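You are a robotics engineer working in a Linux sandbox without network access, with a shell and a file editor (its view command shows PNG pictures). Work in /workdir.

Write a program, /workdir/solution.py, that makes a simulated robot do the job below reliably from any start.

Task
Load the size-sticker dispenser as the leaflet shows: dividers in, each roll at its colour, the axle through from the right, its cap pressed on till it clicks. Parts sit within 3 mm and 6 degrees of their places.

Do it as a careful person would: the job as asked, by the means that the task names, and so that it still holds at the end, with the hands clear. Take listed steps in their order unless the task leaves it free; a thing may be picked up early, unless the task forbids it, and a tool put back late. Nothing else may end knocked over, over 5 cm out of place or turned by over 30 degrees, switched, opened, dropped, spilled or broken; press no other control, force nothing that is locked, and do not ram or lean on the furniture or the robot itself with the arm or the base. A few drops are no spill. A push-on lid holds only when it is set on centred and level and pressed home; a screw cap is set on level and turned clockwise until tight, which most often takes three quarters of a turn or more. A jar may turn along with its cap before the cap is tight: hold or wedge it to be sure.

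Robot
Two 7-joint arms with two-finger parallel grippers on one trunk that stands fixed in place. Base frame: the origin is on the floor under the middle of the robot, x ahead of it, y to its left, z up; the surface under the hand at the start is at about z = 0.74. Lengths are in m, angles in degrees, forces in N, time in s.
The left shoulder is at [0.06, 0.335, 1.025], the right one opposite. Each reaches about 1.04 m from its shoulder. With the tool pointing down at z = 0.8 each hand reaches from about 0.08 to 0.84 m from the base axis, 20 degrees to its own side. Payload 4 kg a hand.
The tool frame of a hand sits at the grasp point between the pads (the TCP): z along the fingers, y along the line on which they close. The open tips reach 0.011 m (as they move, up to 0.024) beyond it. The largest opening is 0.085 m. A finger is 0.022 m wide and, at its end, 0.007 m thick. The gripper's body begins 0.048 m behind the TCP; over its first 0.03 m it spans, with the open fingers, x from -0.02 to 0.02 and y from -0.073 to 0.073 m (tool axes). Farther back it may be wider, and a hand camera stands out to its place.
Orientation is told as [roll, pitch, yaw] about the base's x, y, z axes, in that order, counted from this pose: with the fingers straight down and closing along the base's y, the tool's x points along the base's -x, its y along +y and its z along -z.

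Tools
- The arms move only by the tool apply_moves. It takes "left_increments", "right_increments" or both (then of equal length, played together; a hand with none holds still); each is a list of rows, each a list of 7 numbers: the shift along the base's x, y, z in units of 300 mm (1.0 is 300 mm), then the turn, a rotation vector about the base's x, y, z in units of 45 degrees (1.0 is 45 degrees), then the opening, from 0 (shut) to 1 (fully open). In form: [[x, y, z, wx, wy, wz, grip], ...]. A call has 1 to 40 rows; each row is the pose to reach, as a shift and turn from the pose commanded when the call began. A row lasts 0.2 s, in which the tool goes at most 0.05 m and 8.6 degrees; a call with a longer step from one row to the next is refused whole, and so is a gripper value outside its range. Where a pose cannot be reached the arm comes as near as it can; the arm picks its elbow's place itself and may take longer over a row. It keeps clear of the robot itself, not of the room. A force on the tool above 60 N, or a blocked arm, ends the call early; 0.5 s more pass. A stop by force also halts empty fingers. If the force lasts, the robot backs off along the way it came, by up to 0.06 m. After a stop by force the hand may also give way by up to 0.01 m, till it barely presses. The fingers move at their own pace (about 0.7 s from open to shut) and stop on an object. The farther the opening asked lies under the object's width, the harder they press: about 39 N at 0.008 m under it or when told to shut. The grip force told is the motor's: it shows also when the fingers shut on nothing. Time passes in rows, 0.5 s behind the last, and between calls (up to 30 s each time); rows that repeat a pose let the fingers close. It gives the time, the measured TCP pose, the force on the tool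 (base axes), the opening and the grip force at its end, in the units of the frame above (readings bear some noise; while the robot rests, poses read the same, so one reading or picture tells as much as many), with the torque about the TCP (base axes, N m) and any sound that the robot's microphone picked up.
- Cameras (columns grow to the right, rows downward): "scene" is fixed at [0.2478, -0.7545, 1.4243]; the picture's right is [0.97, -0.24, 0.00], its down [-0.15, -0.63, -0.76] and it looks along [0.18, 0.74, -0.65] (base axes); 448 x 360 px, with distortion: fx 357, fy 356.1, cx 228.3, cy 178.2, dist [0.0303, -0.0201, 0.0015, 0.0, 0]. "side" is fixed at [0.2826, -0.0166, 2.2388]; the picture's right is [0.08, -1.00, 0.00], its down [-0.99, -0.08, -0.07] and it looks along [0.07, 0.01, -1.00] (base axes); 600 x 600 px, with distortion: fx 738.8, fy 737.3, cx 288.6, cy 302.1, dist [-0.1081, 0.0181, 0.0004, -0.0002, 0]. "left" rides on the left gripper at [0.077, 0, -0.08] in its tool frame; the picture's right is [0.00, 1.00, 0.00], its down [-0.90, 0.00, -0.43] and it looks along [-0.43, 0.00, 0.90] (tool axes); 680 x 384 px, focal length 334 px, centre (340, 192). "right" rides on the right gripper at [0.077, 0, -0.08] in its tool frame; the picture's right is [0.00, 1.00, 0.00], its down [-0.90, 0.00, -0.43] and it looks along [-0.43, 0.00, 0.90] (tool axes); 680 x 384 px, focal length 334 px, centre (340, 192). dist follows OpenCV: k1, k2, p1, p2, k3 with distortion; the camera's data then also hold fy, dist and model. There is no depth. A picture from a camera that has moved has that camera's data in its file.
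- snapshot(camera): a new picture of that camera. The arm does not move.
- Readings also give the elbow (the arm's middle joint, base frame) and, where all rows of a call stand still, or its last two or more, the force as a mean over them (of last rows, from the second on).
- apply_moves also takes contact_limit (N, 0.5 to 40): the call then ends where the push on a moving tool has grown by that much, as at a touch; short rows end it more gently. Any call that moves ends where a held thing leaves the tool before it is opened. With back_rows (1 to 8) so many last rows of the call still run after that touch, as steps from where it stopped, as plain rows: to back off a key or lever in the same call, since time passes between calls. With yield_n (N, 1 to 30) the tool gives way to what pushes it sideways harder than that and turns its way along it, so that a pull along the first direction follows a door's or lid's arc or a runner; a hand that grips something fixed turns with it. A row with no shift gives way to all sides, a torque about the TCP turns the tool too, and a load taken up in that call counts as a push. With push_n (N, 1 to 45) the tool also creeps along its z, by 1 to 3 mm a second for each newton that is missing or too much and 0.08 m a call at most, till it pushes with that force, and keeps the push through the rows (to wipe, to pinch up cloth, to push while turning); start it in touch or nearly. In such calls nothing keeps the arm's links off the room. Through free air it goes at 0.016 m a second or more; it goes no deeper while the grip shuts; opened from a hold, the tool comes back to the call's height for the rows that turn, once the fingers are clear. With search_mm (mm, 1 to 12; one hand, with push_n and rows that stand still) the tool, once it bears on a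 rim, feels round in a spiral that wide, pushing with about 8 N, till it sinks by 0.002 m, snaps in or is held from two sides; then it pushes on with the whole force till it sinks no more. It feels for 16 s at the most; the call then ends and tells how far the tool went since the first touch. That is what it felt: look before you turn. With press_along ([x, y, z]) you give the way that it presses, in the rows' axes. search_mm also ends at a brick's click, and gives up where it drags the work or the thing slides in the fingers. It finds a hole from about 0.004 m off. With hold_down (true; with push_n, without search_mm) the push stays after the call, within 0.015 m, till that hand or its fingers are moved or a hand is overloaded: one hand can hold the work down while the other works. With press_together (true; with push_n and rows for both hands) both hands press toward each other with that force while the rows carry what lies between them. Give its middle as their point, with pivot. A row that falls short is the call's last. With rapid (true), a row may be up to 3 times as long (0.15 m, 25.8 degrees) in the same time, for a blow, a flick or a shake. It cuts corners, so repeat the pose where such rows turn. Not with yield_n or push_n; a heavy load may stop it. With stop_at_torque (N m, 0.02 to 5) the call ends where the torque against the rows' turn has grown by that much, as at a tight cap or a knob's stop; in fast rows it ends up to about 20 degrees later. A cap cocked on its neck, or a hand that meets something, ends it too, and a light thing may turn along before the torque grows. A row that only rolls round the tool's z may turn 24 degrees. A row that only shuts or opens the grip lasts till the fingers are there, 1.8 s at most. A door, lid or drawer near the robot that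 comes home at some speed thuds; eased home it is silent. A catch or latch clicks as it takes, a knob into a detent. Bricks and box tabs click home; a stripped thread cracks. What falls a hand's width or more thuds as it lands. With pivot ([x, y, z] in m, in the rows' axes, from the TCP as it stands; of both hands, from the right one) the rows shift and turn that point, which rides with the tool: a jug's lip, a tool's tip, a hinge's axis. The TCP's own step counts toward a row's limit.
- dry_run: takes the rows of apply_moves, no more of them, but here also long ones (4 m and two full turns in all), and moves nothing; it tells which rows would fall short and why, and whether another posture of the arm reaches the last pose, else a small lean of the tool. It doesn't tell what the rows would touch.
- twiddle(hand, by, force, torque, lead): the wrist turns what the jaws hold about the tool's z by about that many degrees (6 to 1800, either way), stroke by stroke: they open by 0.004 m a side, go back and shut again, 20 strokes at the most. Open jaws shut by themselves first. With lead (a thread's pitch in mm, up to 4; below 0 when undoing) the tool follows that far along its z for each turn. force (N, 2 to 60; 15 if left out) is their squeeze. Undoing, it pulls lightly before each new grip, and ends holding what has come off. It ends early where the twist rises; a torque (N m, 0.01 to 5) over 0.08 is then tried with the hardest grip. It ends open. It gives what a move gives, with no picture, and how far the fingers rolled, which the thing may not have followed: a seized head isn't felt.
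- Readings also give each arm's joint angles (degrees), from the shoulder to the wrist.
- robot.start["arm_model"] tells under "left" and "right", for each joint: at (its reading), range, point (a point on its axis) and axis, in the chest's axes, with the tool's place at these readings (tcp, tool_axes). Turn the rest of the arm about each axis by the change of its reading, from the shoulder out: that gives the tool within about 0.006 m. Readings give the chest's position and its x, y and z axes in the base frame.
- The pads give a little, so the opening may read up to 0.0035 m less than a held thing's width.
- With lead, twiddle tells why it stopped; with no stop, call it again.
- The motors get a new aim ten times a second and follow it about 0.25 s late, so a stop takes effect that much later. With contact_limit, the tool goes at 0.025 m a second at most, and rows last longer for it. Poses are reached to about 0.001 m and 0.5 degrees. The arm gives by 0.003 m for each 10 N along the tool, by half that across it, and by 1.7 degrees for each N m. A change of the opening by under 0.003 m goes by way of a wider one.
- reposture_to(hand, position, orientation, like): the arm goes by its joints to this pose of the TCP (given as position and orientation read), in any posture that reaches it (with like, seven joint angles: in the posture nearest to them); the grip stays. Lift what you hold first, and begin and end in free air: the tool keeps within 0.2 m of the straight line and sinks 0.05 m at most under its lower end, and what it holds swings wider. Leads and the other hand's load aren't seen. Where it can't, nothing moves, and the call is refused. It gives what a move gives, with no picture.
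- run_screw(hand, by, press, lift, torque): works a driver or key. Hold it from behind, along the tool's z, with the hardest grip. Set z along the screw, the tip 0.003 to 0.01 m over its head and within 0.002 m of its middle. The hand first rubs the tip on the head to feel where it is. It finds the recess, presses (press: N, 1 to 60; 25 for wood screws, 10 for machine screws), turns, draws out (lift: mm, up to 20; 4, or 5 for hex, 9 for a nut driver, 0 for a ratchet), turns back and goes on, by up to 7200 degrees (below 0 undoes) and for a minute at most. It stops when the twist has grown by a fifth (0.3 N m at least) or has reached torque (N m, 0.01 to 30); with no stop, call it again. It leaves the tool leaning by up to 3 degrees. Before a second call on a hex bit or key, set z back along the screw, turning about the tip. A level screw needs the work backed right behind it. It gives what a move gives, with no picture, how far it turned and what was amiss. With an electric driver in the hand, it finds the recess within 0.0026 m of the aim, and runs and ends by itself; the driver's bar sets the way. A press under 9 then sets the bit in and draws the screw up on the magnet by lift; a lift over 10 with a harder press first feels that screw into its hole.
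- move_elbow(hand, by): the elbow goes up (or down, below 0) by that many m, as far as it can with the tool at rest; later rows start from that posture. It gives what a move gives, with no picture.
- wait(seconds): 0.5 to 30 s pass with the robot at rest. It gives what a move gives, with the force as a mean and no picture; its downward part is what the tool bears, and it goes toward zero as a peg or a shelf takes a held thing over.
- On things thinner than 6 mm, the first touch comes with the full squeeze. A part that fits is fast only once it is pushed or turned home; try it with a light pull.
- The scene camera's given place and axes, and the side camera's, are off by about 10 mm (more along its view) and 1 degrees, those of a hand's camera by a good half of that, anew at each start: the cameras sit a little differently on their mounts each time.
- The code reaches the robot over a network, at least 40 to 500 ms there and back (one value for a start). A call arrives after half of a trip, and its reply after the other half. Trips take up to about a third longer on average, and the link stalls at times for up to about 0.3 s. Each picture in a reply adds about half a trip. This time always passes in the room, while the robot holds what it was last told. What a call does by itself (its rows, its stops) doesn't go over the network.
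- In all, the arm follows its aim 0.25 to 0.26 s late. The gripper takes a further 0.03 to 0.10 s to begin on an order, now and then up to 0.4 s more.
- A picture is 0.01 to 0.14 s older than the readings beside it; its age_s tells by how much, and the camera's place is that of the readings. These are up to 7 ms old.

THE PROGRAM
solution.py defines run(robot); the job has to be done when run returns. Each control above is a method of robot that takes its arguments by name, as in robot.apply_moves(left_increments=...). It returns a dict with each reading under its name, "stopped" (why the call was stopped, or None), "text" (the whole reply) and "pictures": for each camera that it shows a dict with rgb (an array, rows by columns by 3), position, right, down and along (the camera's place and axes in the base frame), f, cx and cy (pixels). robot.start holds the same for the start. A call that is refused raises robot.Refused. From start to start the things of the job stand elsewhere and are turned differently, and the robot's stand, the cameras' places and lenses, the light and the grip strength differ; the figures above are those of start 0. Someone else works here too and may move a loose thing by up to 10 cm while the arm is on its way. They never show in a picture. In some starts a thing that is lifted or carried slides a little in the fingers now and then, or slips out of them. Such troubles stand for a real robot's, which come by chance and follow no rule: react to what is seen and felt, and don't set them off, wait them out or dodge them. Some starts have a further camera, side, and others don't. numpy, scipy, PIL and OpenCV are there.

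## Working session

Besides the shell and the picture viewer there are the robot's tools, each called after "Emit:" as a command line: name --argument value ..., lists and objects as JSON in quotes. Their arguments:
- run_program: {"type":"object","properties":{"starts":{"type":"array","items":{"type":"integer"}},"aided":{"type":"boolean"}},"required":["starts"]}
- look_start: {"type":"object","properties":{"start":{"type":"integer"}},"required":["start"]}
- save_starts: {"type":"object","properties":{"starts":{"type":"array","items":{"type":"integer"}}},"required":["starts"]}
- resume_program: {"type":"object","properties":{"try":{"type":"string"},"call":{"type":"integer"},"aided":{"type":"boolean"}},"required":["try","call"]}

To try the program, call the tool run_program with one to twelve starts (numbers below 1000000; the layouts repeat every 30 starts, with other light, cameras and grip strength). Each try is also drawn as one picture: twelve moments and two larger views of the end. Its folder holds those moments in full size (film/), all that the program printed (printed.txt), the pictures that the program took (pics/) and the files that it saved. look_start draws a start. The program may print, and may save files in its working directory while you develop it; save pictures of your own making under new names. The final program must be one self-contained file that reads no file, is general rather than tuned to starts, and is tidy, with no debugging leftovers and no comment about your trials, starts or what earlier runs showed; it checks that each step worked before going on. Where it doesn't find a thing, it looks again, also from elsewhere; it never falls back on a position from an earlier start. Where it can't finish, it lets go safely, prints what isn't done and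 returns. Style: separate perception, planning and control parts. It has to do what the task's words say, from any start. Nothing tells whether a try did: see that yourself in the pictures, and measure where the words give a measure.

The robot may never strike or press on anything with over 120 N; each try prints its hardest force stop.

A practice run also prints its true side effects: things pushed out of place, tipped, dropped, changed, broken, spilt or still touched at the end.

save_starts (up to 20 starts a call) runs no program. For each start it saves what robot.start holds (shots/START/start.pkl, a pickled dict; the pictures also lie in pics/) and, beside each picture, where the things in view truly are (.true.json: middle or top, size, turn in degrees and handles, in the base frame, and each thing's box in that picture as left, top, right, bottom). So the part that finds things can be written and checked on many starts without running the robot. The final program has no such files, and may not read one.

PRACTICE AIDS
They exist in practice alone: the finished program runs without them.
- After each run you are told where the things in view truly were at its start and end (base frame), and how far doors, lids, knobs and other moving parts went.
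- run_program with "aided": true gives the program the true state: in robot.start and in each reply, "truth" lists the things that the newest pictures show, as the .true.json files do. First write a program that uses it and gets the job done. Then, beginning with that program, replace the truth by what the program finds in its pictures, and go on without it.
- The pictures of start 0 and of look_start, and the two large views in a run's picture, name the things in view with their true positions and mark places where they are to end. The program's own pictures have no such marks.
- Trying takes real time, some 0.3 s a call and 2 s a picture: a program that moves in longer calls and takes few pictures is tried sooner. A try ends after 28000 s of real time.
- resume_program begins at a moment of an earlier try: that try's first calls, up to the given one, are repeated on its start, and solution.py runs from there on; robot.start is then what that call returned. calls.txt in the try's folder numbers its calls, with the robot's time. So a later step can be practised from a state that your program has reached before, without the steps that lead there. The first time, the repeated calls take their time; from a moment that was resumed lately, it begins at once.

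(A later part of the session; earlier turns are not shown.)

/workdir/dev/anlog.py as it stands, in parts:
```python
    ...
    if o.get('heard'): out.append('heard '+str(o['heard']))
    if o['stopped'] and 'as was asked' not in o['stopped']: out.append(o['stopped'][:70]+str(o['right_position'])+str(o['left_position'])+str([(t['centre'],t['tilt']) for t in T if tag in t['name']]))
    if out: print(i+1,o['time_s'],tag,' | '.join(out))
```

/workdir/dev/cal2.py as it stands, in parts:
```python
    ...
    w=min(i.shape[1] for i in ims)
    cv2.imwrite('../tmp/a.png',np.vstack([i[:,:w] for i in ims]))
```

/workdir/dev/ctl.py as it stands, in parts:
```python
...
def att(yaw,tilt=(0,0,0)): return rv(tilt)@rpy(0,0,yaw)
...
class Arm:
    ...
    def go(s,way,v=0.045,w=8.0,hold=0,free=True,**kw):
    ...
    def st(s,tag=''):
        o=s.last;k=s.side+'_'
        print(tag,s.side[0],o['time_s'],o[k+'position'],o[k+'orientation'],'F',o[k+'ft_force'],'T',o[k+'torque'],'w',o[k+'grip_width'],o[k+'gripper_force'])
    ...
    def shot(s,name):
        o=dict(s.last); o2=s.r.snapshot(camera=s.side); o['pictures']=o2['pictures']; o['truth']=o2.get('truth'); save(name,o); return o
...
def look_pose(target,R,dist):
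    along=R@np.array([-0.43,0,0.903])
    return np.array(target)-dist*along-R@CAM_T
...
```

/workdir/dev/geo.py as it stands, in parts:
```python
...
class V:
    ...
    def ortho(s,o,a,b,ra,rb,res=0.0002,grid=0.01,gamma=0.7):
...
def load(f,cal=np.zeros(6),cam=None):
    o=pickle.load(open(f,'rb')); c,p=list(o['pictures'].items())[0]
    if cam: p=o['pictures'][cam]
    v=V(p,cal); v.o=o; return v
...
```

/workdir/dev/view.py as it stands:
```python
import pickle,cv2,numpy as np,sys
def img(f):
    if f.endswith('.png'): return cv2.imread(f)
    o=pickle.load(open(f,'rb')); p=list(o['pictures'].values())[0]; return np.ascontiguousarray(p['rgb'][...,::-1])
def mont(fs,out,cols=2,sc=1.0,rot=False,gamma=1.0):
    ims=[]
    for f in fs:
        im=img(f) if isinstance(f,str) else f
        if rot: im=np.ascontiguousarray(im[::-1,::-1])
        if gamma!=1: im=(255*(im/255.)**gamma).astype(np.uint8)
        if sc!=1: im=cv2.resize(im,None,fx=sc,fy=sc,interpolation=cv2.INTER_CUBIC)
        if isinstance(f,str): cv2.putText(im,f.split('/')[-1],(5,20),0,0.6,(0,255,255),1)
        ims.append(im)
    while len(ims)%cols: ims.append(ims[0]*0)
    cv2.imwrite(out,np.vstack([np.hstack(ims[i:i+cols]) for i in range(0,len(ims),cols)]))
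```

View /workdir/runs/014_start31/film.png

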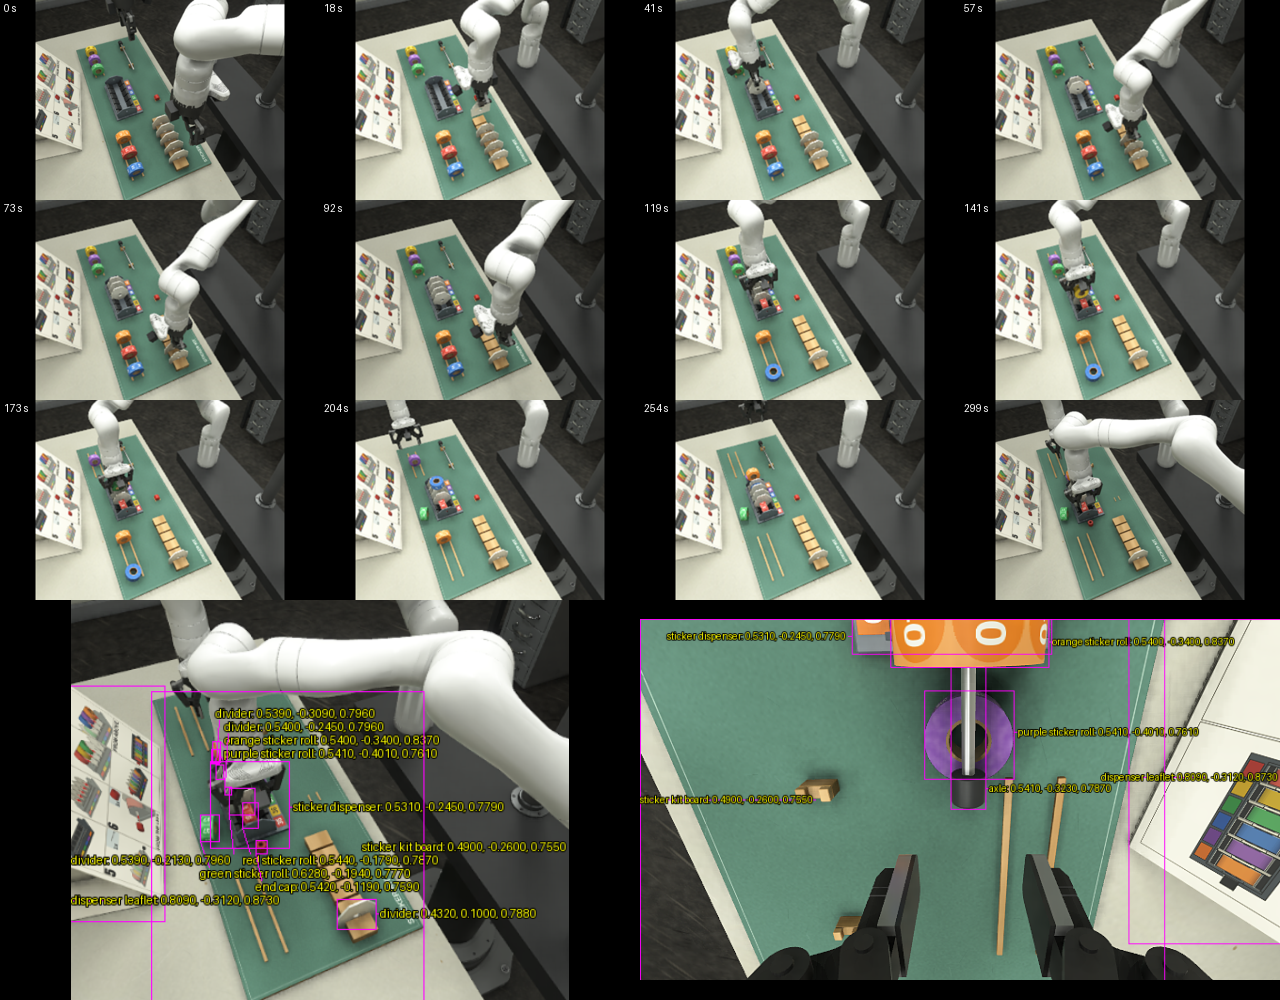

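```bash
cd /workdir && sed -i "s/(t\['centre'\],t\['tilt'\]) for t in T if tag in/(t['centre'],t.get('tilt')) for t in T if tag in/" dev/anlog.py && for s in 31 42; do echo == $s; python3 dev/anlog.py runs/014_start$s | cut -c1-250; done; python3 - <<'E'
import pickle
log=pickle.load(open('/workdir/runs/014_start31/log.pkl','rb'))
for i in range(42,58):
    tag,n,o=log[i]
    print(i+1,tag,n,o.get('time_s'),o.get('right_position'),o.get('right_ft_force'),o.get('right_grip_width'),o.get('right_gripper_force'),(o.get('stopped') or '')[:60],[(t['name'][:9],t['centre']) for t in o.get('truth') or [] if 'disp' in t['name'] and 'leaf' not in t['name'] or 'red st' in t['name'] or 'blue st' in t['name'] or (t['name']=='divider' and t['centre'][1]>0)])
E
```

```text
== 31
7 16.5 div0 right holds divider rel [  0.6   0.  -39.5] tilt 0 yaw -90.0 w 0.0038 f 37.9 z 0.8275
15 32.3 div1 right holds divider rel [ -0.5   0.4 -38. ] tilt 0 yaw -90.0 w 0.0043 f 37.1 z 0.826
17 36.1 div1 right holds divider rel [ -0.7   0.  -43.7] tilt 0 yaw -90.0 w 0.0043 f 37.4 z 0.8737
28 57.2 div2 right holds divider rel [ -0.5  -0.2 -39.2] tilt 0 yaw -90.0 w 0.0038 f 37.6 z 0.8272
36 73.5 div3 right holds divider rel [ -0.1   0.4 -39.1] tilt 0 yaw -90.0 w 0.0039 f 37.3 z 0.8271
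40 82.3 div3 right holds divider rel [ -0.2   0.1 -39.4] tilt 1 yaw -90.0 w 0.0039 f 37.9 z 0.8354
44 89.4 div4 right holds divider rel [  0.3   0.3 -39. ] tilt 0 yaw -90.0 w 0.0041 f 37.4 z 0.827
47 91.6 red stopped in row 1 (right hand): the held thing left the tool; the comma[0.4305, 0.0996, 0.9232][0.3307, 0.47, 1.0494][([0.59, 0.01, 0.777], 90), ([0.64, 0.32, 0.743], None)]
49 95.4 red right holds red st rel [ -0.3   0.3 -11.8] tilt 90 yaw -15.0 w 0.0253 f 40.8 z 0.7888
62 125.5 yellow right holds yellow st rel [  0.3   0.  -11.1] tilt 90 yaw 180.0 w 0.0562 f 40.7 z 0.7881
75 152.8 green right holds green st rel [ -0.1   1.1 -10.8] tilt 90 yaw 1.0 w 0.056 f 40.7 z 0.7878
78 157.9 green right holds green st rel [ 0.  -5.1  3.3] tilt 80 yaw -70.0 w 0.056 f 40.2 z 0.8807
79 161.5 green right holds green st rel [ 0.5 -4.7  5.5] tilt 73 yaw -82.0 w 0.056 f 38.9 z 0.8545 | heard thud
81 167.6 green right holds green st rel [ 0.3 -4.8  5.2] tilt 72 yaw -79.0 w 0.056 f 38.9 z 0.8558
83 172.6 green right holds green st rel [ 0.6 -5.3  4.7] tilt 73 yaw -78.0 w 0.056 f 39.5 z 0.8563
90 181.4 blue right holds blue st rel [ -0.3  -0.3 -12.4] tilt 179 yaw 136.0 w 0.0564 f 39.8 z 0.7784
103 207.6 purple right holds purple st rel [ -0.1  -0.3 -11.1] tilt 90 yaw 178.0 w 0.0559 f 40.7 z 0.7881
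106 212.8 purple right holds purple st rel [ 0.5 -1.2 -9.9] tilt 82 yaw -88.0 w 0.0559 f 40.5 z 0.8729 | sticker dispenser moved to [0.531, -0.257, 0.779] -90.0
107 214.5 purple right holds purple st rel [ -0.5  -0.5 -10.1] tilt 81 yaw -88.0 w 0.0559 f 40.6 z 0.8731
108 216.6 purple sticker dispenser moved to [0.531, -0.252, 0.779] -90.0
109 218.5 purple sticker dispenser moved to [0.531, -0.245, 0.779] -90.0
111 222.5 purple right holds purple st rel [ 0.2 -0.7 -9.3] tilt 82 yaw -84.0 w 0.0559 f 40.1 z 0.8733
116 229.7 orange right holds orange st rel [  0.2   0.5 -11.2] tilt 90 yaw -180.0 w 0.0561 f 39.9 z 0.7882
129 258.6 axle right holds axle rel [  0.9 109.  -10.8] tilt 90 yaw 180.0 w 0.0217 f 41.0 z 0.7778
133 277.1 cap right holds axle rel [  1.1 108.1 -10.6] tilt 90 yaw 180.0 w 0.0217 f 40.3 z 0.7986
135 280.4 cap left holds end cap rel [  0.1  -3.4 -16.8] tilt 90 yaw 0.0 w 0.0217 f 41.1 z 0.7768
141 291.7 cap left holds end cap rel [ -0.3  -3.3 -16.9] tilt 89 yaw -7.0 w 0.0217 f 40.8 z 0.8029
142 292.9 cap left holds end cap rel [ -0.4  -3.1 -16.7] tilt 90 yaw -1.0 w 0.0217 f 41.2 z 0.8027
145 296.6 cap left holds end cap rel [ -0.4  -3.5 -16.2] tilt 91 yaw 13.0 w 0.0217 f 40.6 z 0.8022
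== 42
7 16.3 div0 right holds divider rel [  0.1  -0.2 -38.3] tilt 0 yaw -90.0 w 0.004 f 32.8 z 0.8263
8 17.6 div0 right holds divider rel [  0.1  -0.1 -42.6] tilt 0 yaw -90.0 w 0.004 f 32.9 z 0.9246
20 44.2 div1 right holds divider rel [  0.6  -0.6 -38.8] tilt 0 yaw -90.0 w 0.0039 f 32.4 z 0.8268
28 60.5 div2 right holds divider rel [ -0.5   0.  -39. ] tilt 0 yaw -90.0 w 0.0041 f 32.6 z 0.827
36 77.8 div3 right holds divider rel [  0.4  -0.2 -39.2] tilt 0 yaw -90.0 w 0.0039 f 32.3 z 0.8272
44 96.0 div4 right holds divider rel [  0.5   0.1 -38.7] tilt 0 yaw -90.0 w 0.004 f 32.6 z 0.8267
52 114.5 red right holds red st rel [  0.1   0.5 -11.1] tilt 90 yaw 1.0 w 0.0561 f 35.8 z 0.7881
53 116.7 red stopped in row 3 (right hand): the held thing left the tool; the comma[0.4895, 0.01, 0.9016][0.3299, 0.4695, 1.0493][([0.489, 0.01, 0.777], 90), ([0.54, 0.32, 0.743], None)]
57 124.8 yellow right holds yellow st rel [  0.2  -0.6 -12.2] tilt 90 yaw 0.0 w 0.056 f 35.1 z 0.7892
65 145.2 green right holds green st rel [  0.4   1.3 -10.9] tilt 90 yaw -2.0 w 0.0559 f 35.2 z 0.7879
73 163.8 blue right holds blue st rel [  0.4   0.4 -10.9] tilt 90 yaw -1.0 w 0.056 f 35.2 z 0.7879
81 183.4 purple right holds purple st rel [  0.    0.3 -11.2] tilt 90 yaw -5.0 w 0.056 f 35.9 z 0.7882
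83 187.4 purple stopped in row 7 (right hand): the held thing left the tool; the comma[0.4412, -0.3075, 0.8857][0.33, 0.4695, 1.0493][([0.578, -0.324, 0.758], 168)]
87 194.7 orange right holds orange st rel [ -0.3   0.3 -11.3] tilt 90 yaw 1.0 w 0.0559 f 35.3 z 0.7883
89 198.2 orange right holds orange st rel [ -0.1  -1.8 -11.3] tilt 90 yaw -4.0 w 0.0559 f 35.7 z 0.8863
97 218.7 axle right holds axle rel [ -0.4 107.6 -10.6] tilt 90 yaw -180.0 w 0.0213 f 35.8 z 0.7776
99 223.6 axle right holds axle rel [  1.  107.6 -10.6] tilt 90 yaw 180.0 w 0.0213 f 35.5 z 0.7976
102 244.3 cap right holds axle rel [  0.3 107.5 -11.3] tilt 90 yaw 179.0 w 0.0213 f 35.7 z 0.7983
104 248.3 cap left holds end cap rel [  0.3  -2.6 -17.6] tilt 90 yaw 0.0 w 0.0216 f 35.7 z 0.7776
107 259.0 cap left holds end cap rel [  0.1  -2.6 -17.2] tilt 89 yaw -8.0 w 0.0216 f 36.1 z 0.8042
109 261.4 cap left holds end cap rel [  0.2  -1.7 -17.6] tilt 90 yaw -4.0 w 0.0216 f 35.5 z 0.8046 | heard snap
43 div4 apply_moves 88.2 [0.4297, 0.0997, 0.827] [0.7, 0.1, 0.3] 0.0208 0.0  [('red stick', [0.59, 0.01, 0.777]), ('blue stic', [0.59, 0.08, 0.777]), ('divider', [0.43, 0.1, 0.788])]
44 div4 apply_moves 89.4 [0.4297, 0.0997, 0.827] [0.1, -0.4, 0.1] 0.0041 37.4  [('red stick', [0.59, 0.01, 0.777]), ('blue stic', [0.59, 0.08, 0.777]), ('divider', [0.43, 0.1, 0.788])]
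45 div4 apply_moves 90.6 [0.4303, 0.0994, 0.9236] [0.6, -0.1, -1.5] 0.0 32.4  [('red stick', [0.59, 0.01, 0.777]), ('blue stic', [0.59, 0.08, 0.777]), ('divider', [0.432, 0.1, 0.788]), ('sticker d', [0.531, -0.26, 0.779])]
46 div4 snapshot None None None None None  [('red stick', [0.59, 0.01, 0.777]), ('blue stic', [0.59, 0.08, 0.777]), ('divider', [0.432, 0.1, 0.788]), ('sticker d', [0.531, -0.26, 0.779])]
47 red apply_moves 91.6 [0.4305, 0.0996, 0.9232] [-0.3, 0.1, 0.4] 0.0 33.3 stopped in row 1 (right hand): the held thing left the tool; [('red stick', [0.59, 0.01, 0.777]), ('blue stic', [0.59, 0.08, 0.777]), ('divider', [0.432, 0.1, 0.788]), ('sticker d', [0.531, -0.26, 0.779])]
48 red apply_moves 94.0 [0.5905, 0.0096, 0.7889] [-0.3, -1.0, -1.0] 0.0772 0.0  [('red stick', [0.59, 0.01, 0.777]), ('blue stic', [0.6, 0.083, 0.765]), ('divider', [0.432, 0.1, 0.788]), ('sticker d', [0.531, -0.26, 0.779])]
49 red apply_moves 95.4 [0.5903, 0.0097, 0.7888] [-0.4, 0.3, 0.0] 0.0253 40.8  [('red stick', [0.59, 0.01, 0.777]), ('blue stic', [0.6, 0.083, 0.765]), ('divider', [0.432, 0.1, 0.788]), ('sticker d', [0.531, -0.26, 0.779])]
50 red apply_moves 96.8 [0.5908, 0.0107, 0.9023] [-0.2, 0.4, -0.8] 0.0253 41.0  [('red stick', [0.591, 0.011, 0.89]), ('blue stic', [0.6, 0.083, 0.765]), ('divider', [0.432, 0.1, 0.788]), ('sticker d', [0.531, -0.26, 0.779])]
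51 red apply_moves 98.7 [0.5399, -0.1797, 0.8853] [0.5, -0.2, -0.9] 0.0253 40.9  [('red stick', [0.54, -0.18, 0.874]), ('blue stic', [0.6, 0.083, 0.765]), ('divider', [0.432, 0.1, 0.788]), ('sticker d', [0.531, -0.26, 0.779])]
52 red apply_moves 103.0 [0.5394, -0.1802, 0.8762] [-0.6, 0.0, -0.3] 0.0253 40.6  [('red stick', [0.54, -0.18, 0.865]), ('blue stic', [0.6, 0.083, 0.765]), ('divider', [0.432, 0.1, 0.788]), ('sticker d', [0.531, -0.26, 0.779])]
53 red apply_moves 106.3 [0.5395, -0.1807, 0.8444] [0.0, 0.0, 0.3] 0.0253 39.9 stopped in row 13 (right hand): the force on the tool change [('red stick', [0.54, -0.181, 0.833]), ('blue stic', [0.6, 0.083, 0.765]), ('divider', [0.432, 0.1, 0.788]), ('sticker d', [0.531, -0.26, 0.779])]
54 red apply_moves 108.3 [0.5399, -0.1796, 0.877] [-0.2, 0.1, -0.3] 0.0253 40.5  [('red stick', [0.54, -0.18, 0.865]), ('blue stic', [0.6, 0.083, 0.765]), ('divider', [0.432, 0.1, 0.788]), ('sticker d', [0.531, -0.26, 0.779])]
55 red apply_moves 111.8 [0.5399, -0.1794, 0.8453] [-0.5, -1.0, 0.2] 0.0253 40.6 stopped in row 14 (right hand): the force on the tool change [('red stick', [0.54, -0.179, 0.834]), ('blue stic', [0.6, 0.083, 0.765]), ('divider', [0.432, 0.1, 0.788]), ('sticker d', [0.531, -0.26, 0.779])]
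56 red apply_moves 113.8 [0.5397, -0.1805, 0.8769] [-0.1, -0.9, 0.6] 0.0253 41.1  [('red stick', [0.54, -0.18, 0.865]), ('blue stic', [0.6, 0.083, 0.765]), ('divider', [0.432, 0.1, 0.788]), ('sticker d', [0.531, -0.26, 0.779])]
57 red apply_moves 117.3 [0.5402, -0.1819, 0.8442] [-0.3, -0.4, 0.7] 0.0253 41.1 stopped in row 14 (right hand): the force on the tool change [('red stick', [0.54, -0.182, 0.832]), ('blue stic', [0.6, 0.083, 0.765]), ('divider', [0.432, 0.1, 0.788]), ('sticker d', [0.531, -0.26, 0.779])]
58 red snapshot None None None None None  [('red stick', [0.54, -0.182, 0.832]), ('blue stic', [0.6, 0.083, 0.765]), ('divider', [0.432, 0.1, 0.788]), ('sticker d', [0.531, -0.26, 0.779])]
```

```bash
cd /workdir && python3 - <<'E'
import pickle,sys,numpy as np,cv2
sys.path.insert(0,'dev')
from view import *
o=pickle.load(open('shots/5/start.pkl','rb'))
import pprint; pprint.pprint(o['arm_model'],width=200)
print([k for k in o])
ims=[]
for s in range(0,30):
    o=pickle.load(open(f'shots/{s}/start.pkl','rb'))
    im=np.ascontiguousarray(o['pictures']['right' if s%2 else 'left']['rgb'][...,::-1]); im=cv2.resize(im,None,fx=0.5,fy=0.5,interpolation=cv2.INTER_AREA); cv2.putText(im,str(s),(5,20),0,0.6,(0,255,255),1); ims.append(im)
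mont(ims,'tmp/a.png',cols=5)
E
```

```text
{'left': {'at': [2.39, 11.39, -23.66, 84.78, 4.57, 84.78, 153.94],
          'axis': [[0.0, 0.0, -1.0], [0.0416, 0.9991, 0.0], [0.1973, -0.0082, 0.9803], [0.4311, 0.8988, -0.0792], [0.8948, -0.4372, -0.0909], [0.439, 0.8985, 0.0001], [0.0001, 0.0, -1.0]],
          'point': [[0.06, 0.33, -0.1284], [0.0602, 0.3354, 0.0], [0.102, 0.34, 0.2062], [0.1407, 0.3326, 0.413], [0.3245, 0.2357, 0.3945], [0.4192, 0.1892, 0.3849], [0.4191, 0.1891, 0.2174]],
          'range': [[-175.0, 175.0], [-126.0, 126.0], [-175.0, 175.0], [2.0, 145.0], [-175.0, 175.0], [-117.0, 117.0], [-175.0, 175.0]],
          'slides': [False, False, False, False, False, False, False],
          'tcp': [0.4192, 0.1891, 0.0754],
          'tool_axes': [[-1.0, -0.0004, -0.0001], [-0.0004, 1.0, 0.0], [0.0001, 0.0, -1.0]]},
 'right': {'at': [17.87, 21.7, -19.64, 79.62, 7.22, 79.81, 142.6],
           'axis': [[0.0, 0.0, 1.0], [-0.3069, 0.9518, 0.0], [-0.3519, -0.1135, -0.9291], [-0.5862, 0.8006, 0.1243], [-0.7812, -0.5992, 0.1752], [-0.6085, 0.7935, 0.0004], [-0.0011, -0.0014, 1.0]],
           'point': [[0.06, -0.33, -0.1284], [0.0617, -0.3351, 0.0], [0.1376, -0.3173, 0.1955], [0.2079, -0.2883, 0.3917], [0.367, -0.1583, 0.356], [0.4497, -0.0947, 0.3374], [0.4498, -0.0944, 0.17]],
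           'range': [[-175.0, 175.0], [-126.0, 126.0], [-175.0, 175.0], [2.0, 145.0], [-175.0, 175.0], [-117.0, 117.0], [-175.0, 175.0]],
           'slides': [False, False, False, False, False, False, False],
           'tcp': [0.4499, -0.0942, 0.0279],
           'tool_axes': [[-1.0, -0.0015, -0.0011], [-0.0015, 1.0, 0.0014], [0.0011, 0.0014, -1.0]]}}
['stopped', 'text', 'time_s', 'left_position', 'left_orientation', 'left_ft_force', 'left_torque', 'left_grip_width', 'left_gripper_force', 'left_joint angles', 'left_elbow', 'right_position', 'right_orientation', 'right_ft_force', 'right_torque', 'right_grip_width', 'right_gripper_force', 'right_joint angles', 'right_elbow', 'chest position', 'chest axes', 'pictures', 'arm_model']
```

View /workdir/tmp/a.png

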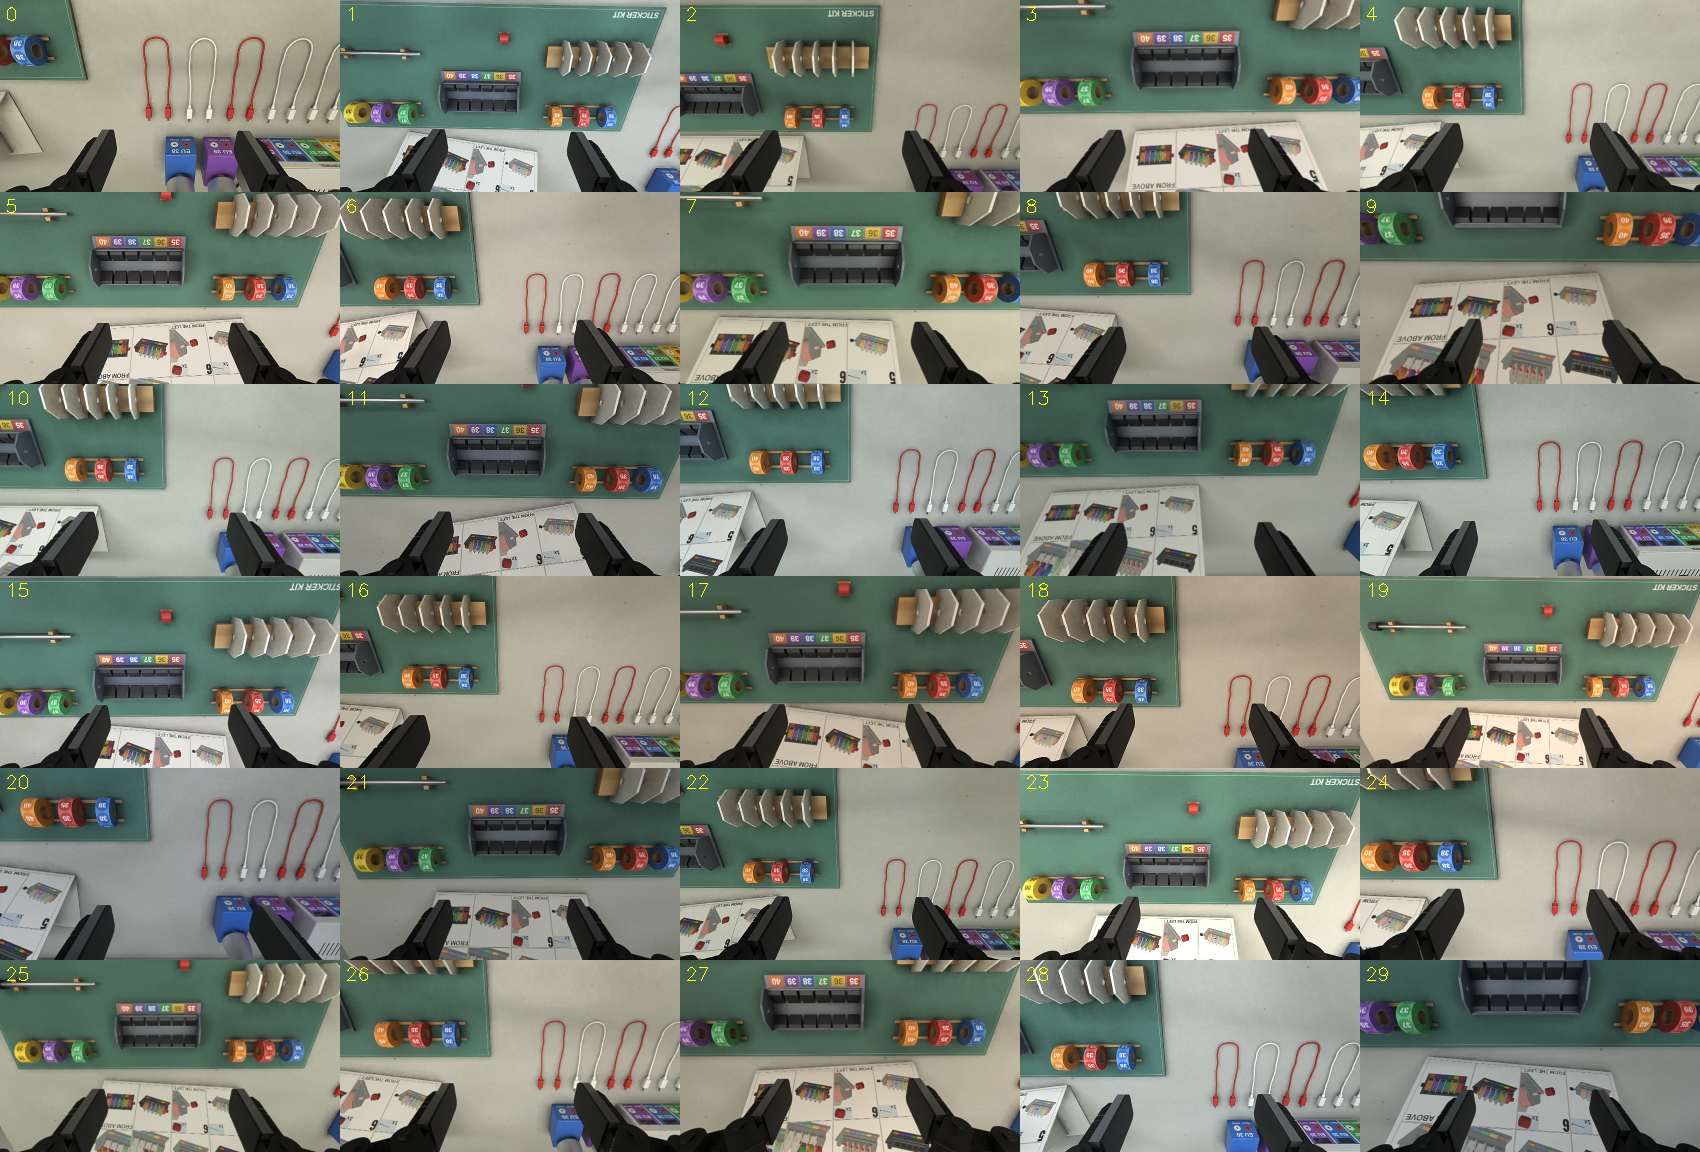

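```bash
cd /workdir && cat > dev/g1.py <<'E'
def run(robot):
    R=Arm(robot,'right'); L=Arm(robot,'left')
    P=np.array([0.42,-0.2,0.98])
    R.go([(P,att(180),1)])
    Rm=att(180,(-60,0,0)); print(Rm)
    o=robot.dry_run(right_increments=[[1.5,0,0,0,0,0,1]]); print(o)
    o=robot.dry_run(right_increments=[[0.1,0,0,0,0,0,1],[0.1,0,0,0,0,3,1],[0.1,0,0,0,0,6,1]]); print(o)
    o=robot.dry_run(right_increments=[[0.1,0,0,0,0,0,1]]); print(o)
    L.go([([0.42,0.3,1.05],att(180)),([0.42,0.3,1.05],att(270))])
    Rm=att(270,(-62,0,0)); L.go([(look_pose(P+[0,0,0.07],Rm,0.42),Rm)],hold=1); L.st()
    i=0
    for yaw,g in [(180,1),(180,0),(270,0),(270,0.3),(270,0.66),(270,1),(90,1)]:
        R.go([(P,att(yaw),g)],hold=3); L.last=R.last; L.shot('g%d'%i); i+=1
    L.go([([0.33,0.47,1.05],att(270))])
    B=np.array([0.44,-0.16,0.749])
    Rm=att(180,(0,-60,0)); R.go([(None,att(180),1),(look_pose(B+[-0.09,0.22,0.02],Rm,0.2),Rm)],hold=1); R.shot('rack0'); R.st()
    Rm=att(180,(0,-25,0)); R.go([(look_pose(B+[-0.06,0.2,0.05],Rm,0.17),Rm)],hold=1); R.shot('rack1')
E
cat dev/ctl.py dev/g1.py > solution.py
```

```text
(no output)
```

Emit:
run_program --starts '[5]' --aided true

```text
start 5: the program ran to its end; ended at 45 s after 28 calls; force stops 0; side effects: none; picture: runs/015_start5/film.png
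truly, at the start (base frame, m): red sticker roll middle [0.54, 0.11, 0.777], turned 0.0 degrees; yellow sticker roll middle [0.54, -0.5, 0.777], turned 0.0 degrees; green sticker roll middle [0.54, -0.36, 0.777], turned 0.0 degrees; blue sticker roll middle [0.54, 0.18, 0.777], turned 0.0 degrees; purple sticker roll middle [0.54, -0.43, 0.777], turned 0.0 degrees; orange sticker roll middle [0.54, 0.04, 0.777], turned 0.0 degrees; divider middle [0.38, 0.2, 0.788], turned -90.0 degrees; divider middle [0.38, 0.16, 0.788], turned -90.0 degrees; divider middle [0.38, 0.12, 0.788], turned -90.0 degrees; divider middle [0.38, 0.08, 0.788], turned -90.0 degrees; divider middle [0.38, 0.04, 0.788], turned -90.0 degrees; axle middle [0.379, -0.415, 0.767], turned -180.0 degrees; end cap middle [0.341, -0.1, 0.76], turned 0.0 degrees; sticker dispenser middle [0.481, -0.16, 0.779], turned -90.0 degrees; sticker kit board middle [0.44, -0.16, 0.755], turned -90.0 degrees; dispenser leaflet middle [0.76, -0.086, 0.873], turned -86.0 degrees
truly, at the end (base frame, m): red sticker roll middle [0.54, 0.11, 0.777], turned 0.0 degrees; yellow sticker roll middle [0.54, -0.5, 0.777], turned 0.0 degrees; green sticker roll middle [0.54, -0.36, 0.777], turned 0.0 degrees; blue sticker roll middle [0.54, 0.18, 0.777], turned 0.0 degrees; purple sticker roll middle [0.54, -0.43, 0.777], turned 0.0 degrees; orange sticker roll middle [0.54, 0.04, 0.777], turned 0.0 degrees; divider middle [0.38, 0.2, 0.788], turned -90.0 degrees; divider middle [0.38, 0.16, 0.788], turned -90.0 degrees; divider middle [0.38, 0.12, 0.788], turned -90.0 degrees; divider middle [0.38, 0.08, 0.788], turned -90.0 degrees; divider middle [0.38, 0.04, 0.788], turned -90.0 degrees; axle middle [0.379,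 -0.415, 0.767], turned -180.0 degrees; end cap middle [0.341, -0.1, 0.76], turned 0.0 degrees; sticker kit board middle [0.44, -0.16, 0.755], turned -90.0 degrees; sticker dispenser middle [0.481, -0.16, 0.779], turned -90.0 degrees; red heater lead middle [0.59, 0.42, 0.743]
: 0.0, 'tilt': 90, 'foot_top_z': [0.749, 0.805]}, {'name': 'yellow sticker roll', 'centre': [0.54, -0.5, 0.777], 'size': [0.056, 0.056, 0.025], 'yaw': 0.0, 'tilt': 90, 'foot_top_z': [0.749, 0.805]}, {'name': 'green sticker roll', 'centre': [0.54, -0.36, 0.777], 'size': [0.056, 0.056, 0.025], 'yaw': 0.0, 'tilt': 90, 'foot_top_z': [0.749, 0.805]}, {'name': 'blue sticker roll', 'centre': [0.54, 0.18, 0.777], 'size': [0.056, 0.056, 0.025], 'yaw': 0.0, 'tilt': 90, 'foot_top_z': [0.749, 0.805]}, {'name': 'purple sticker roll', 'centre': [0.54, -0.43, 0.777], 'size': [0.056, 0.056, 0.025], 'yaw': 0.0, 'tilt': 90, 'foot_top_z': [0.749, 0.805]}, {'name': 'orange sticker roll', 'centre': [0.54, 0.04, 0.777], 'size': [0.056, 0.056, 0.025], 'yaw': 0.0, 'tilt': 90, 'foot_top_z': [0.749, 0.805]}, {'name': 'divider', 'centre': [0.38, 0.2, 0.788], 'size': [0.004, 0.076, 0.078], 'yaw': -90.0, 'tilt': 0, 'foot_top_z': [0.749, 0.827]}, {'name': 'divider', 'centre': [0.38, 0.16, 0.788], 'size': [0.004, 0.076, 0.078], 'yaw': -90.0, 'tilt': 0, 'foot_top_z': [0.749, 0.827]}, {'name': 'divider', 'centre': [0.38, 0.12, 0.788], 'size': [0.004, 0.076, 0.078], 'yaw': -90.0, 'tilt': 0, 'foot_top_z': [0.749, 0.827]}, {'name': 'divider', 'centre': [0.38, 0.08, 0.788], 'size': [0.004, 0.076, 0.078], 'yaw': -90.0, 'tilt': 0, 'foot_top_z': [0.749, 0.827]}, {'name': 'divider', 'centre': [0.38, 0.04, 0.788], 'size': [0.004, 0.076, 0.078], 'yaw': -90.0, 'tilt': 0, 'foot_top_z': [0.749, 0.827]}, {'name': 'axle', 'centre': [0.379, -0.415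, 0.767], 'size': [0.022, 0.022, 0.23], 'yaw': -180.0, 'tilt': 90, 'foot_top_z': [0.753, 0.78]}, {'name': 'end cap', 'centre': [0.341, -0.1, 0.76], 'size': [0.022, 0.022, 0.02], 'yaw': 0.0, 'tilt': 90, 'foot_top_z': [0.748, 0.772]}, {'name': 'sticker dispenser', 'centre': [0.481, -0.16, 0.779], 'size': [0.208, 0.118, 0.06], 'yaw': -90.0, 'tilt': 0, 'foot_top_z': [0.749, 0.809]}, {'name': 'sticker kit board', 'centre': [0.44, -0.16, 0.755], 'size': [0.84, 0.34, 0.031], 'yaw': -90.0, 'tilt': 0, 'foot_top_z': [0.74, 0.771]}, {'name': 'dispenser leaflet', 'centre': [0.76, -0.086, 0.873], 'size': [0.42, 0.193, 0.265], 'yaw': -86.0, 'tilt': 0, 'foot_top_z': [0.74, 1.005]}], 'pictures': {}}
 l 16.8 [0.4196, 0.1121, 1.099] [0.7, -61.8, -91.0] F [0.3, 0.3, 0.1] T [-0.02, 0.02, 0.01] w 0.0854 0.0
   SHORT (array([ 23.9, -39.7,  24.8]), array([-0.02,  9.4 ,  0.3 ]))
 r 42.1 [0.2913, 0.0203, 0.8519] [0.0, 50.6, -179.7] F [0.5, 1.3, -0.2] T [-0.02, -0.03, 0.02] w 0.0848 0.1
```

```bash
cd /workdir && head -3 runs/015_start5/printed.txt | sed "s/'truth'.*//" | cut -c1-1200; cd dev; python3 - <<'E'
from geo import *
ims=[]
for i in range(6):
    v=load(f'../runs/015_start5/g{i}.pkl'); p=np.array(v.o['right_position'])
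    ims.append(v.ortho(p,[1,0,0],[0,0,1],(0.13,-0.13),(0.26,-0.04),res=0.0005,grid=0.02,gamma=0.5))
cv2.imwrite('../tmp/a.png',np.vstack([np.hstack(ims[:3]),np.hstack(ims[3:])]))
from view import *
mont(['../runs/015_start5/rack0.pkl','../runs/015_start5/rack1.pkl'],'../tmp/b.png',cols=1,sc=2)
E
```

```text
[[ 1.    -0.     0.   ]
 [-0.    -0.5   -0.866]
 [ 0.     0.866 -0.5  ]]
```

View /workdir/tmp/a.png

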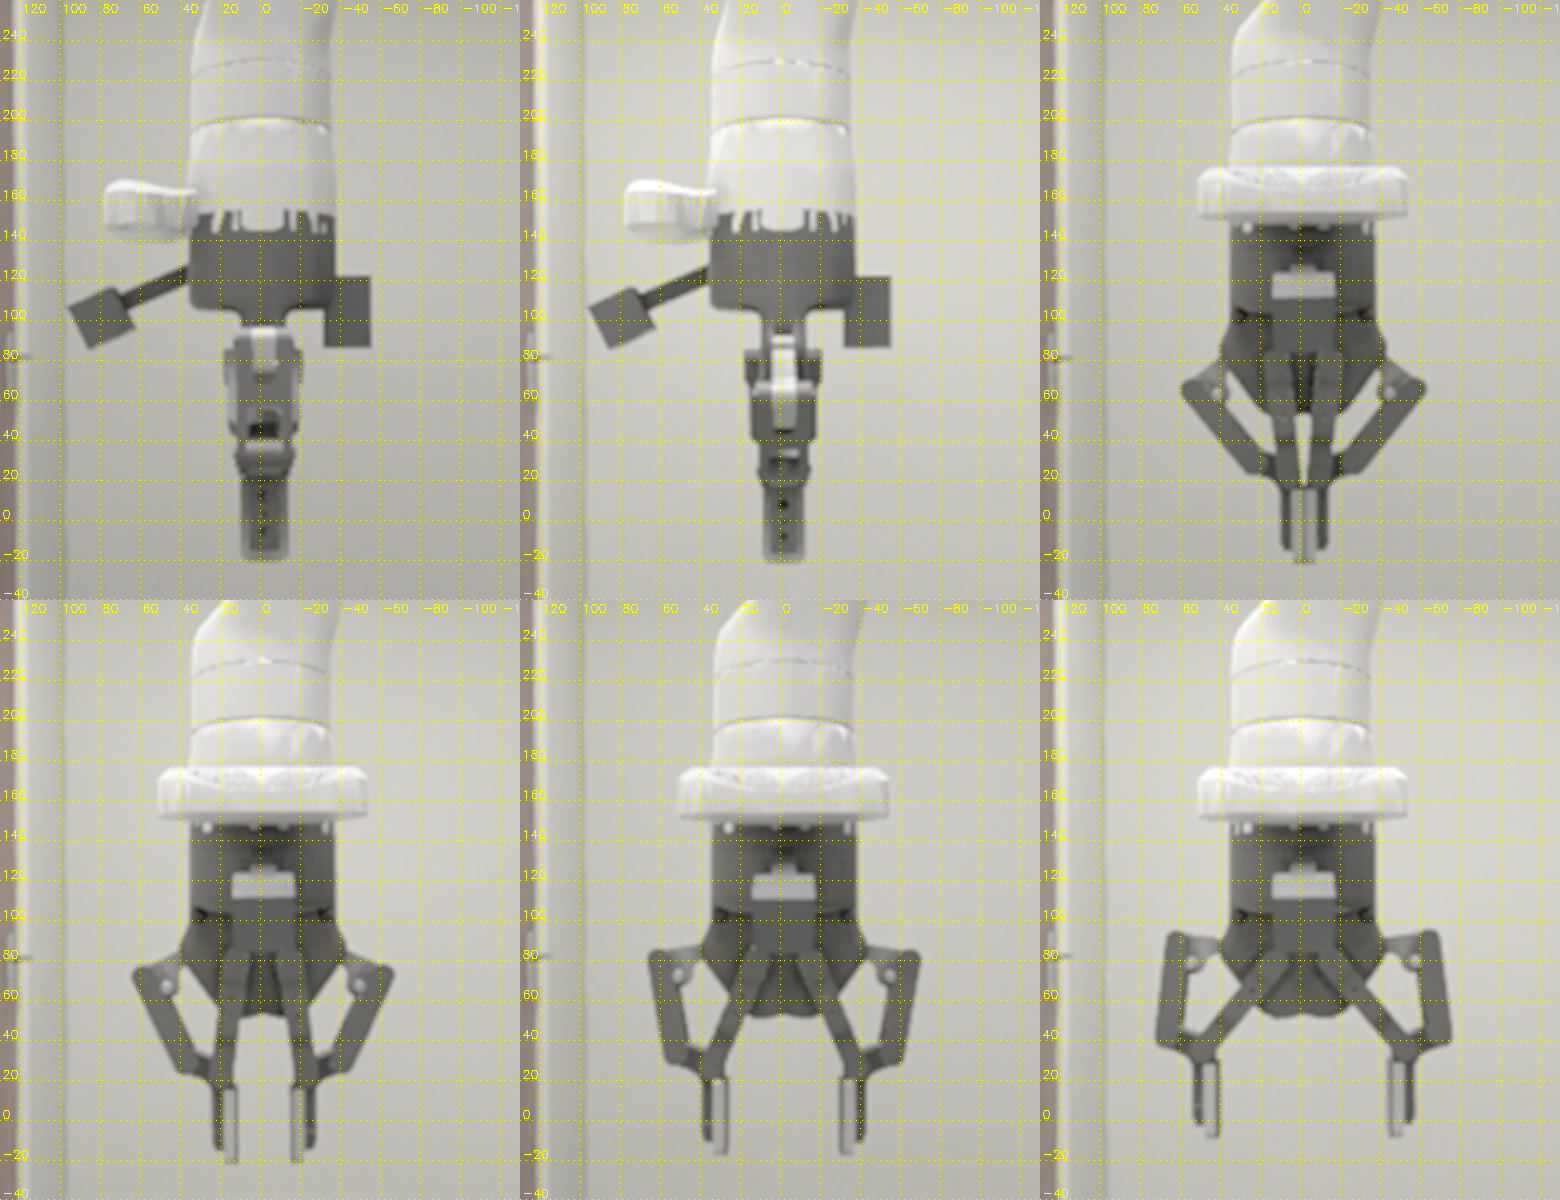

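View /workdir/tmp/b.png

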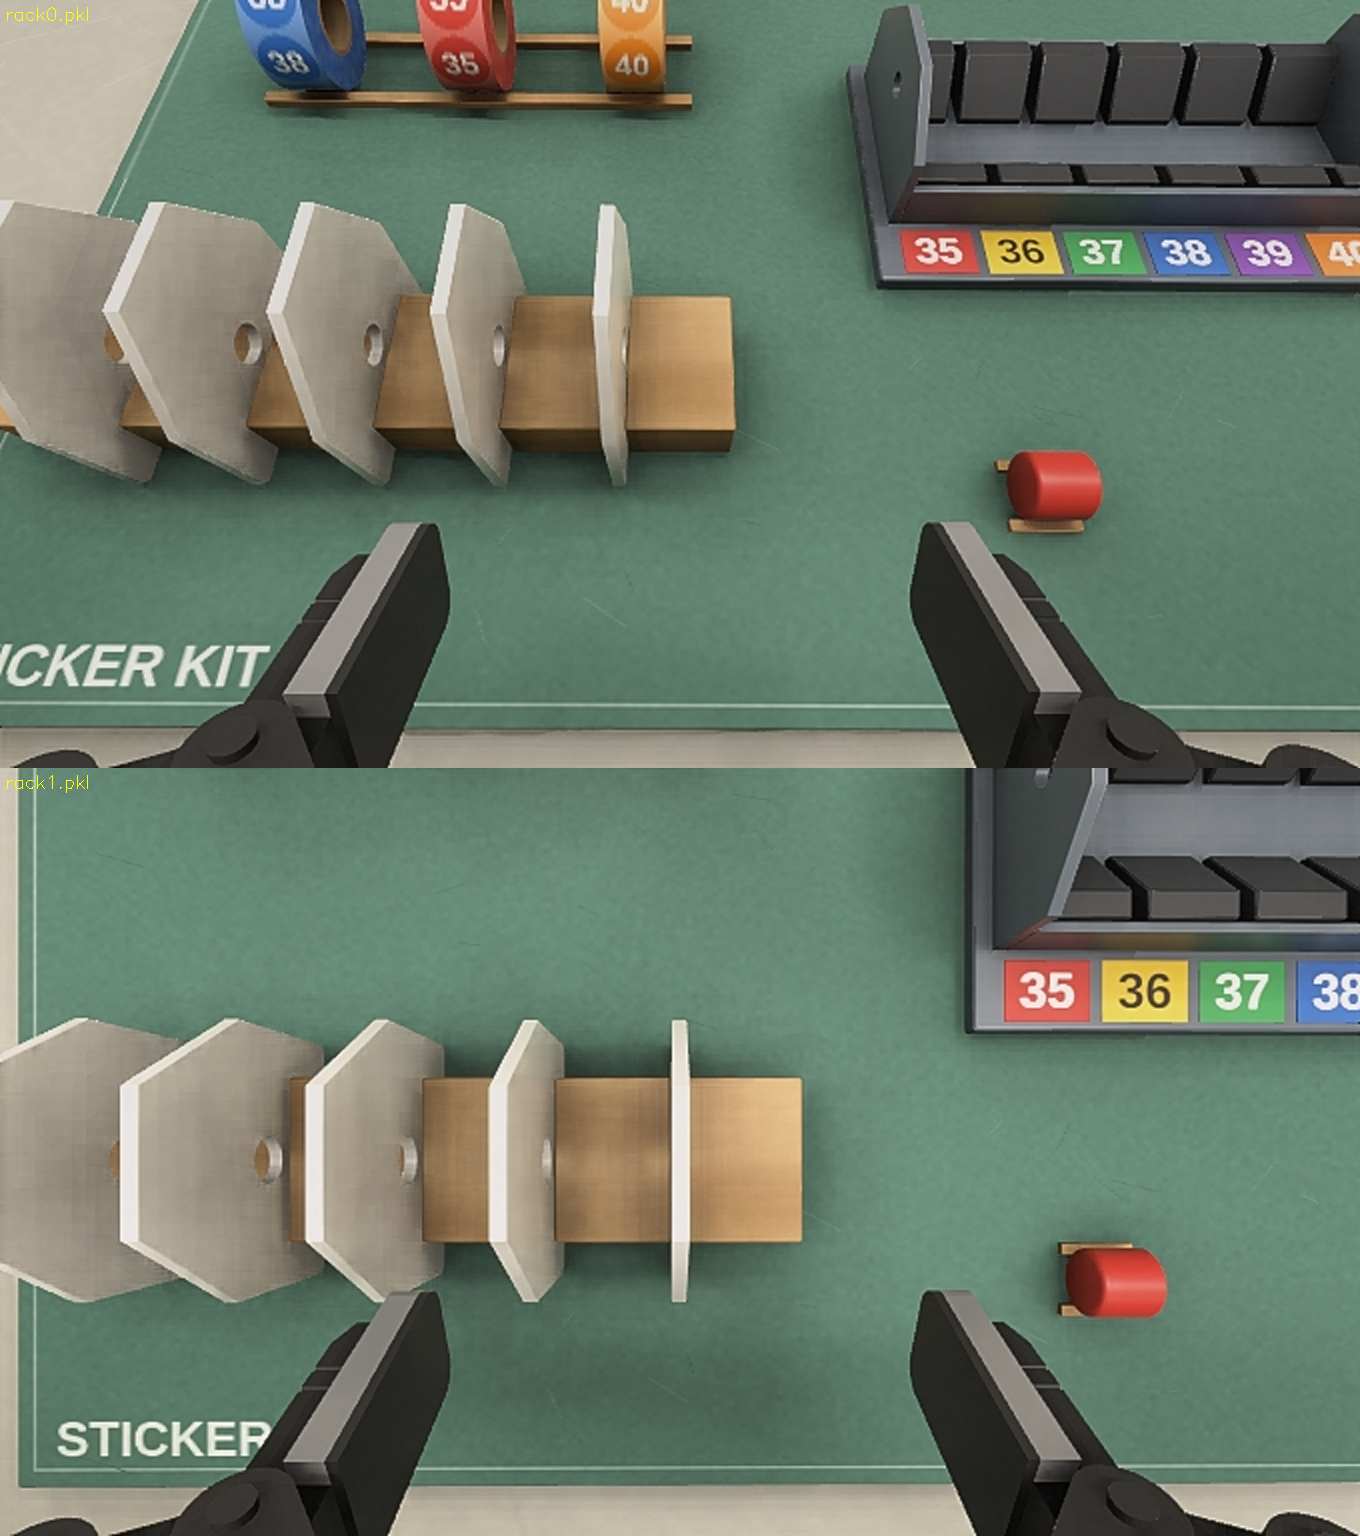

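```bash
cd /workdir && sed -n 4,6p runs/015_start5/printed.txt | sed "s/'truth'.*//" | cut -c1-1500
```

```text
{'stopped': None, 'text': 'right hand would fall short: row 1 (row 1: joint 4 at its end (1 is at the shoulder); short by 0.134 m and 0.0 degrees; no clear posture reaches the last pose from here)', 'right hand would fall short': 'row 1 (row 1: joint 4 at its end (1 is at the shoulder); short by 0.134 m and 0.0 degrees; no clear posture reaches the last pose from here)', 
{'stopped': None, 'text': 'right hand would fall short: row 3 (row 3: joint 6, 7 at its end (1 is at the shoulder); short by 0.001 m and 7.0 degrees; another posture of the arm reaches the last pose)', 'right hand would fall short': 'row 3 (row 3: joint 6, 7 at its end (1 is at the shoulder); short by 0.001 m and 7.0 degrees; another posture of the arm reaches the last pose)', 
{'stopped': None, 'text': 'every row is in reach', 'every row is in reach': '', 
```

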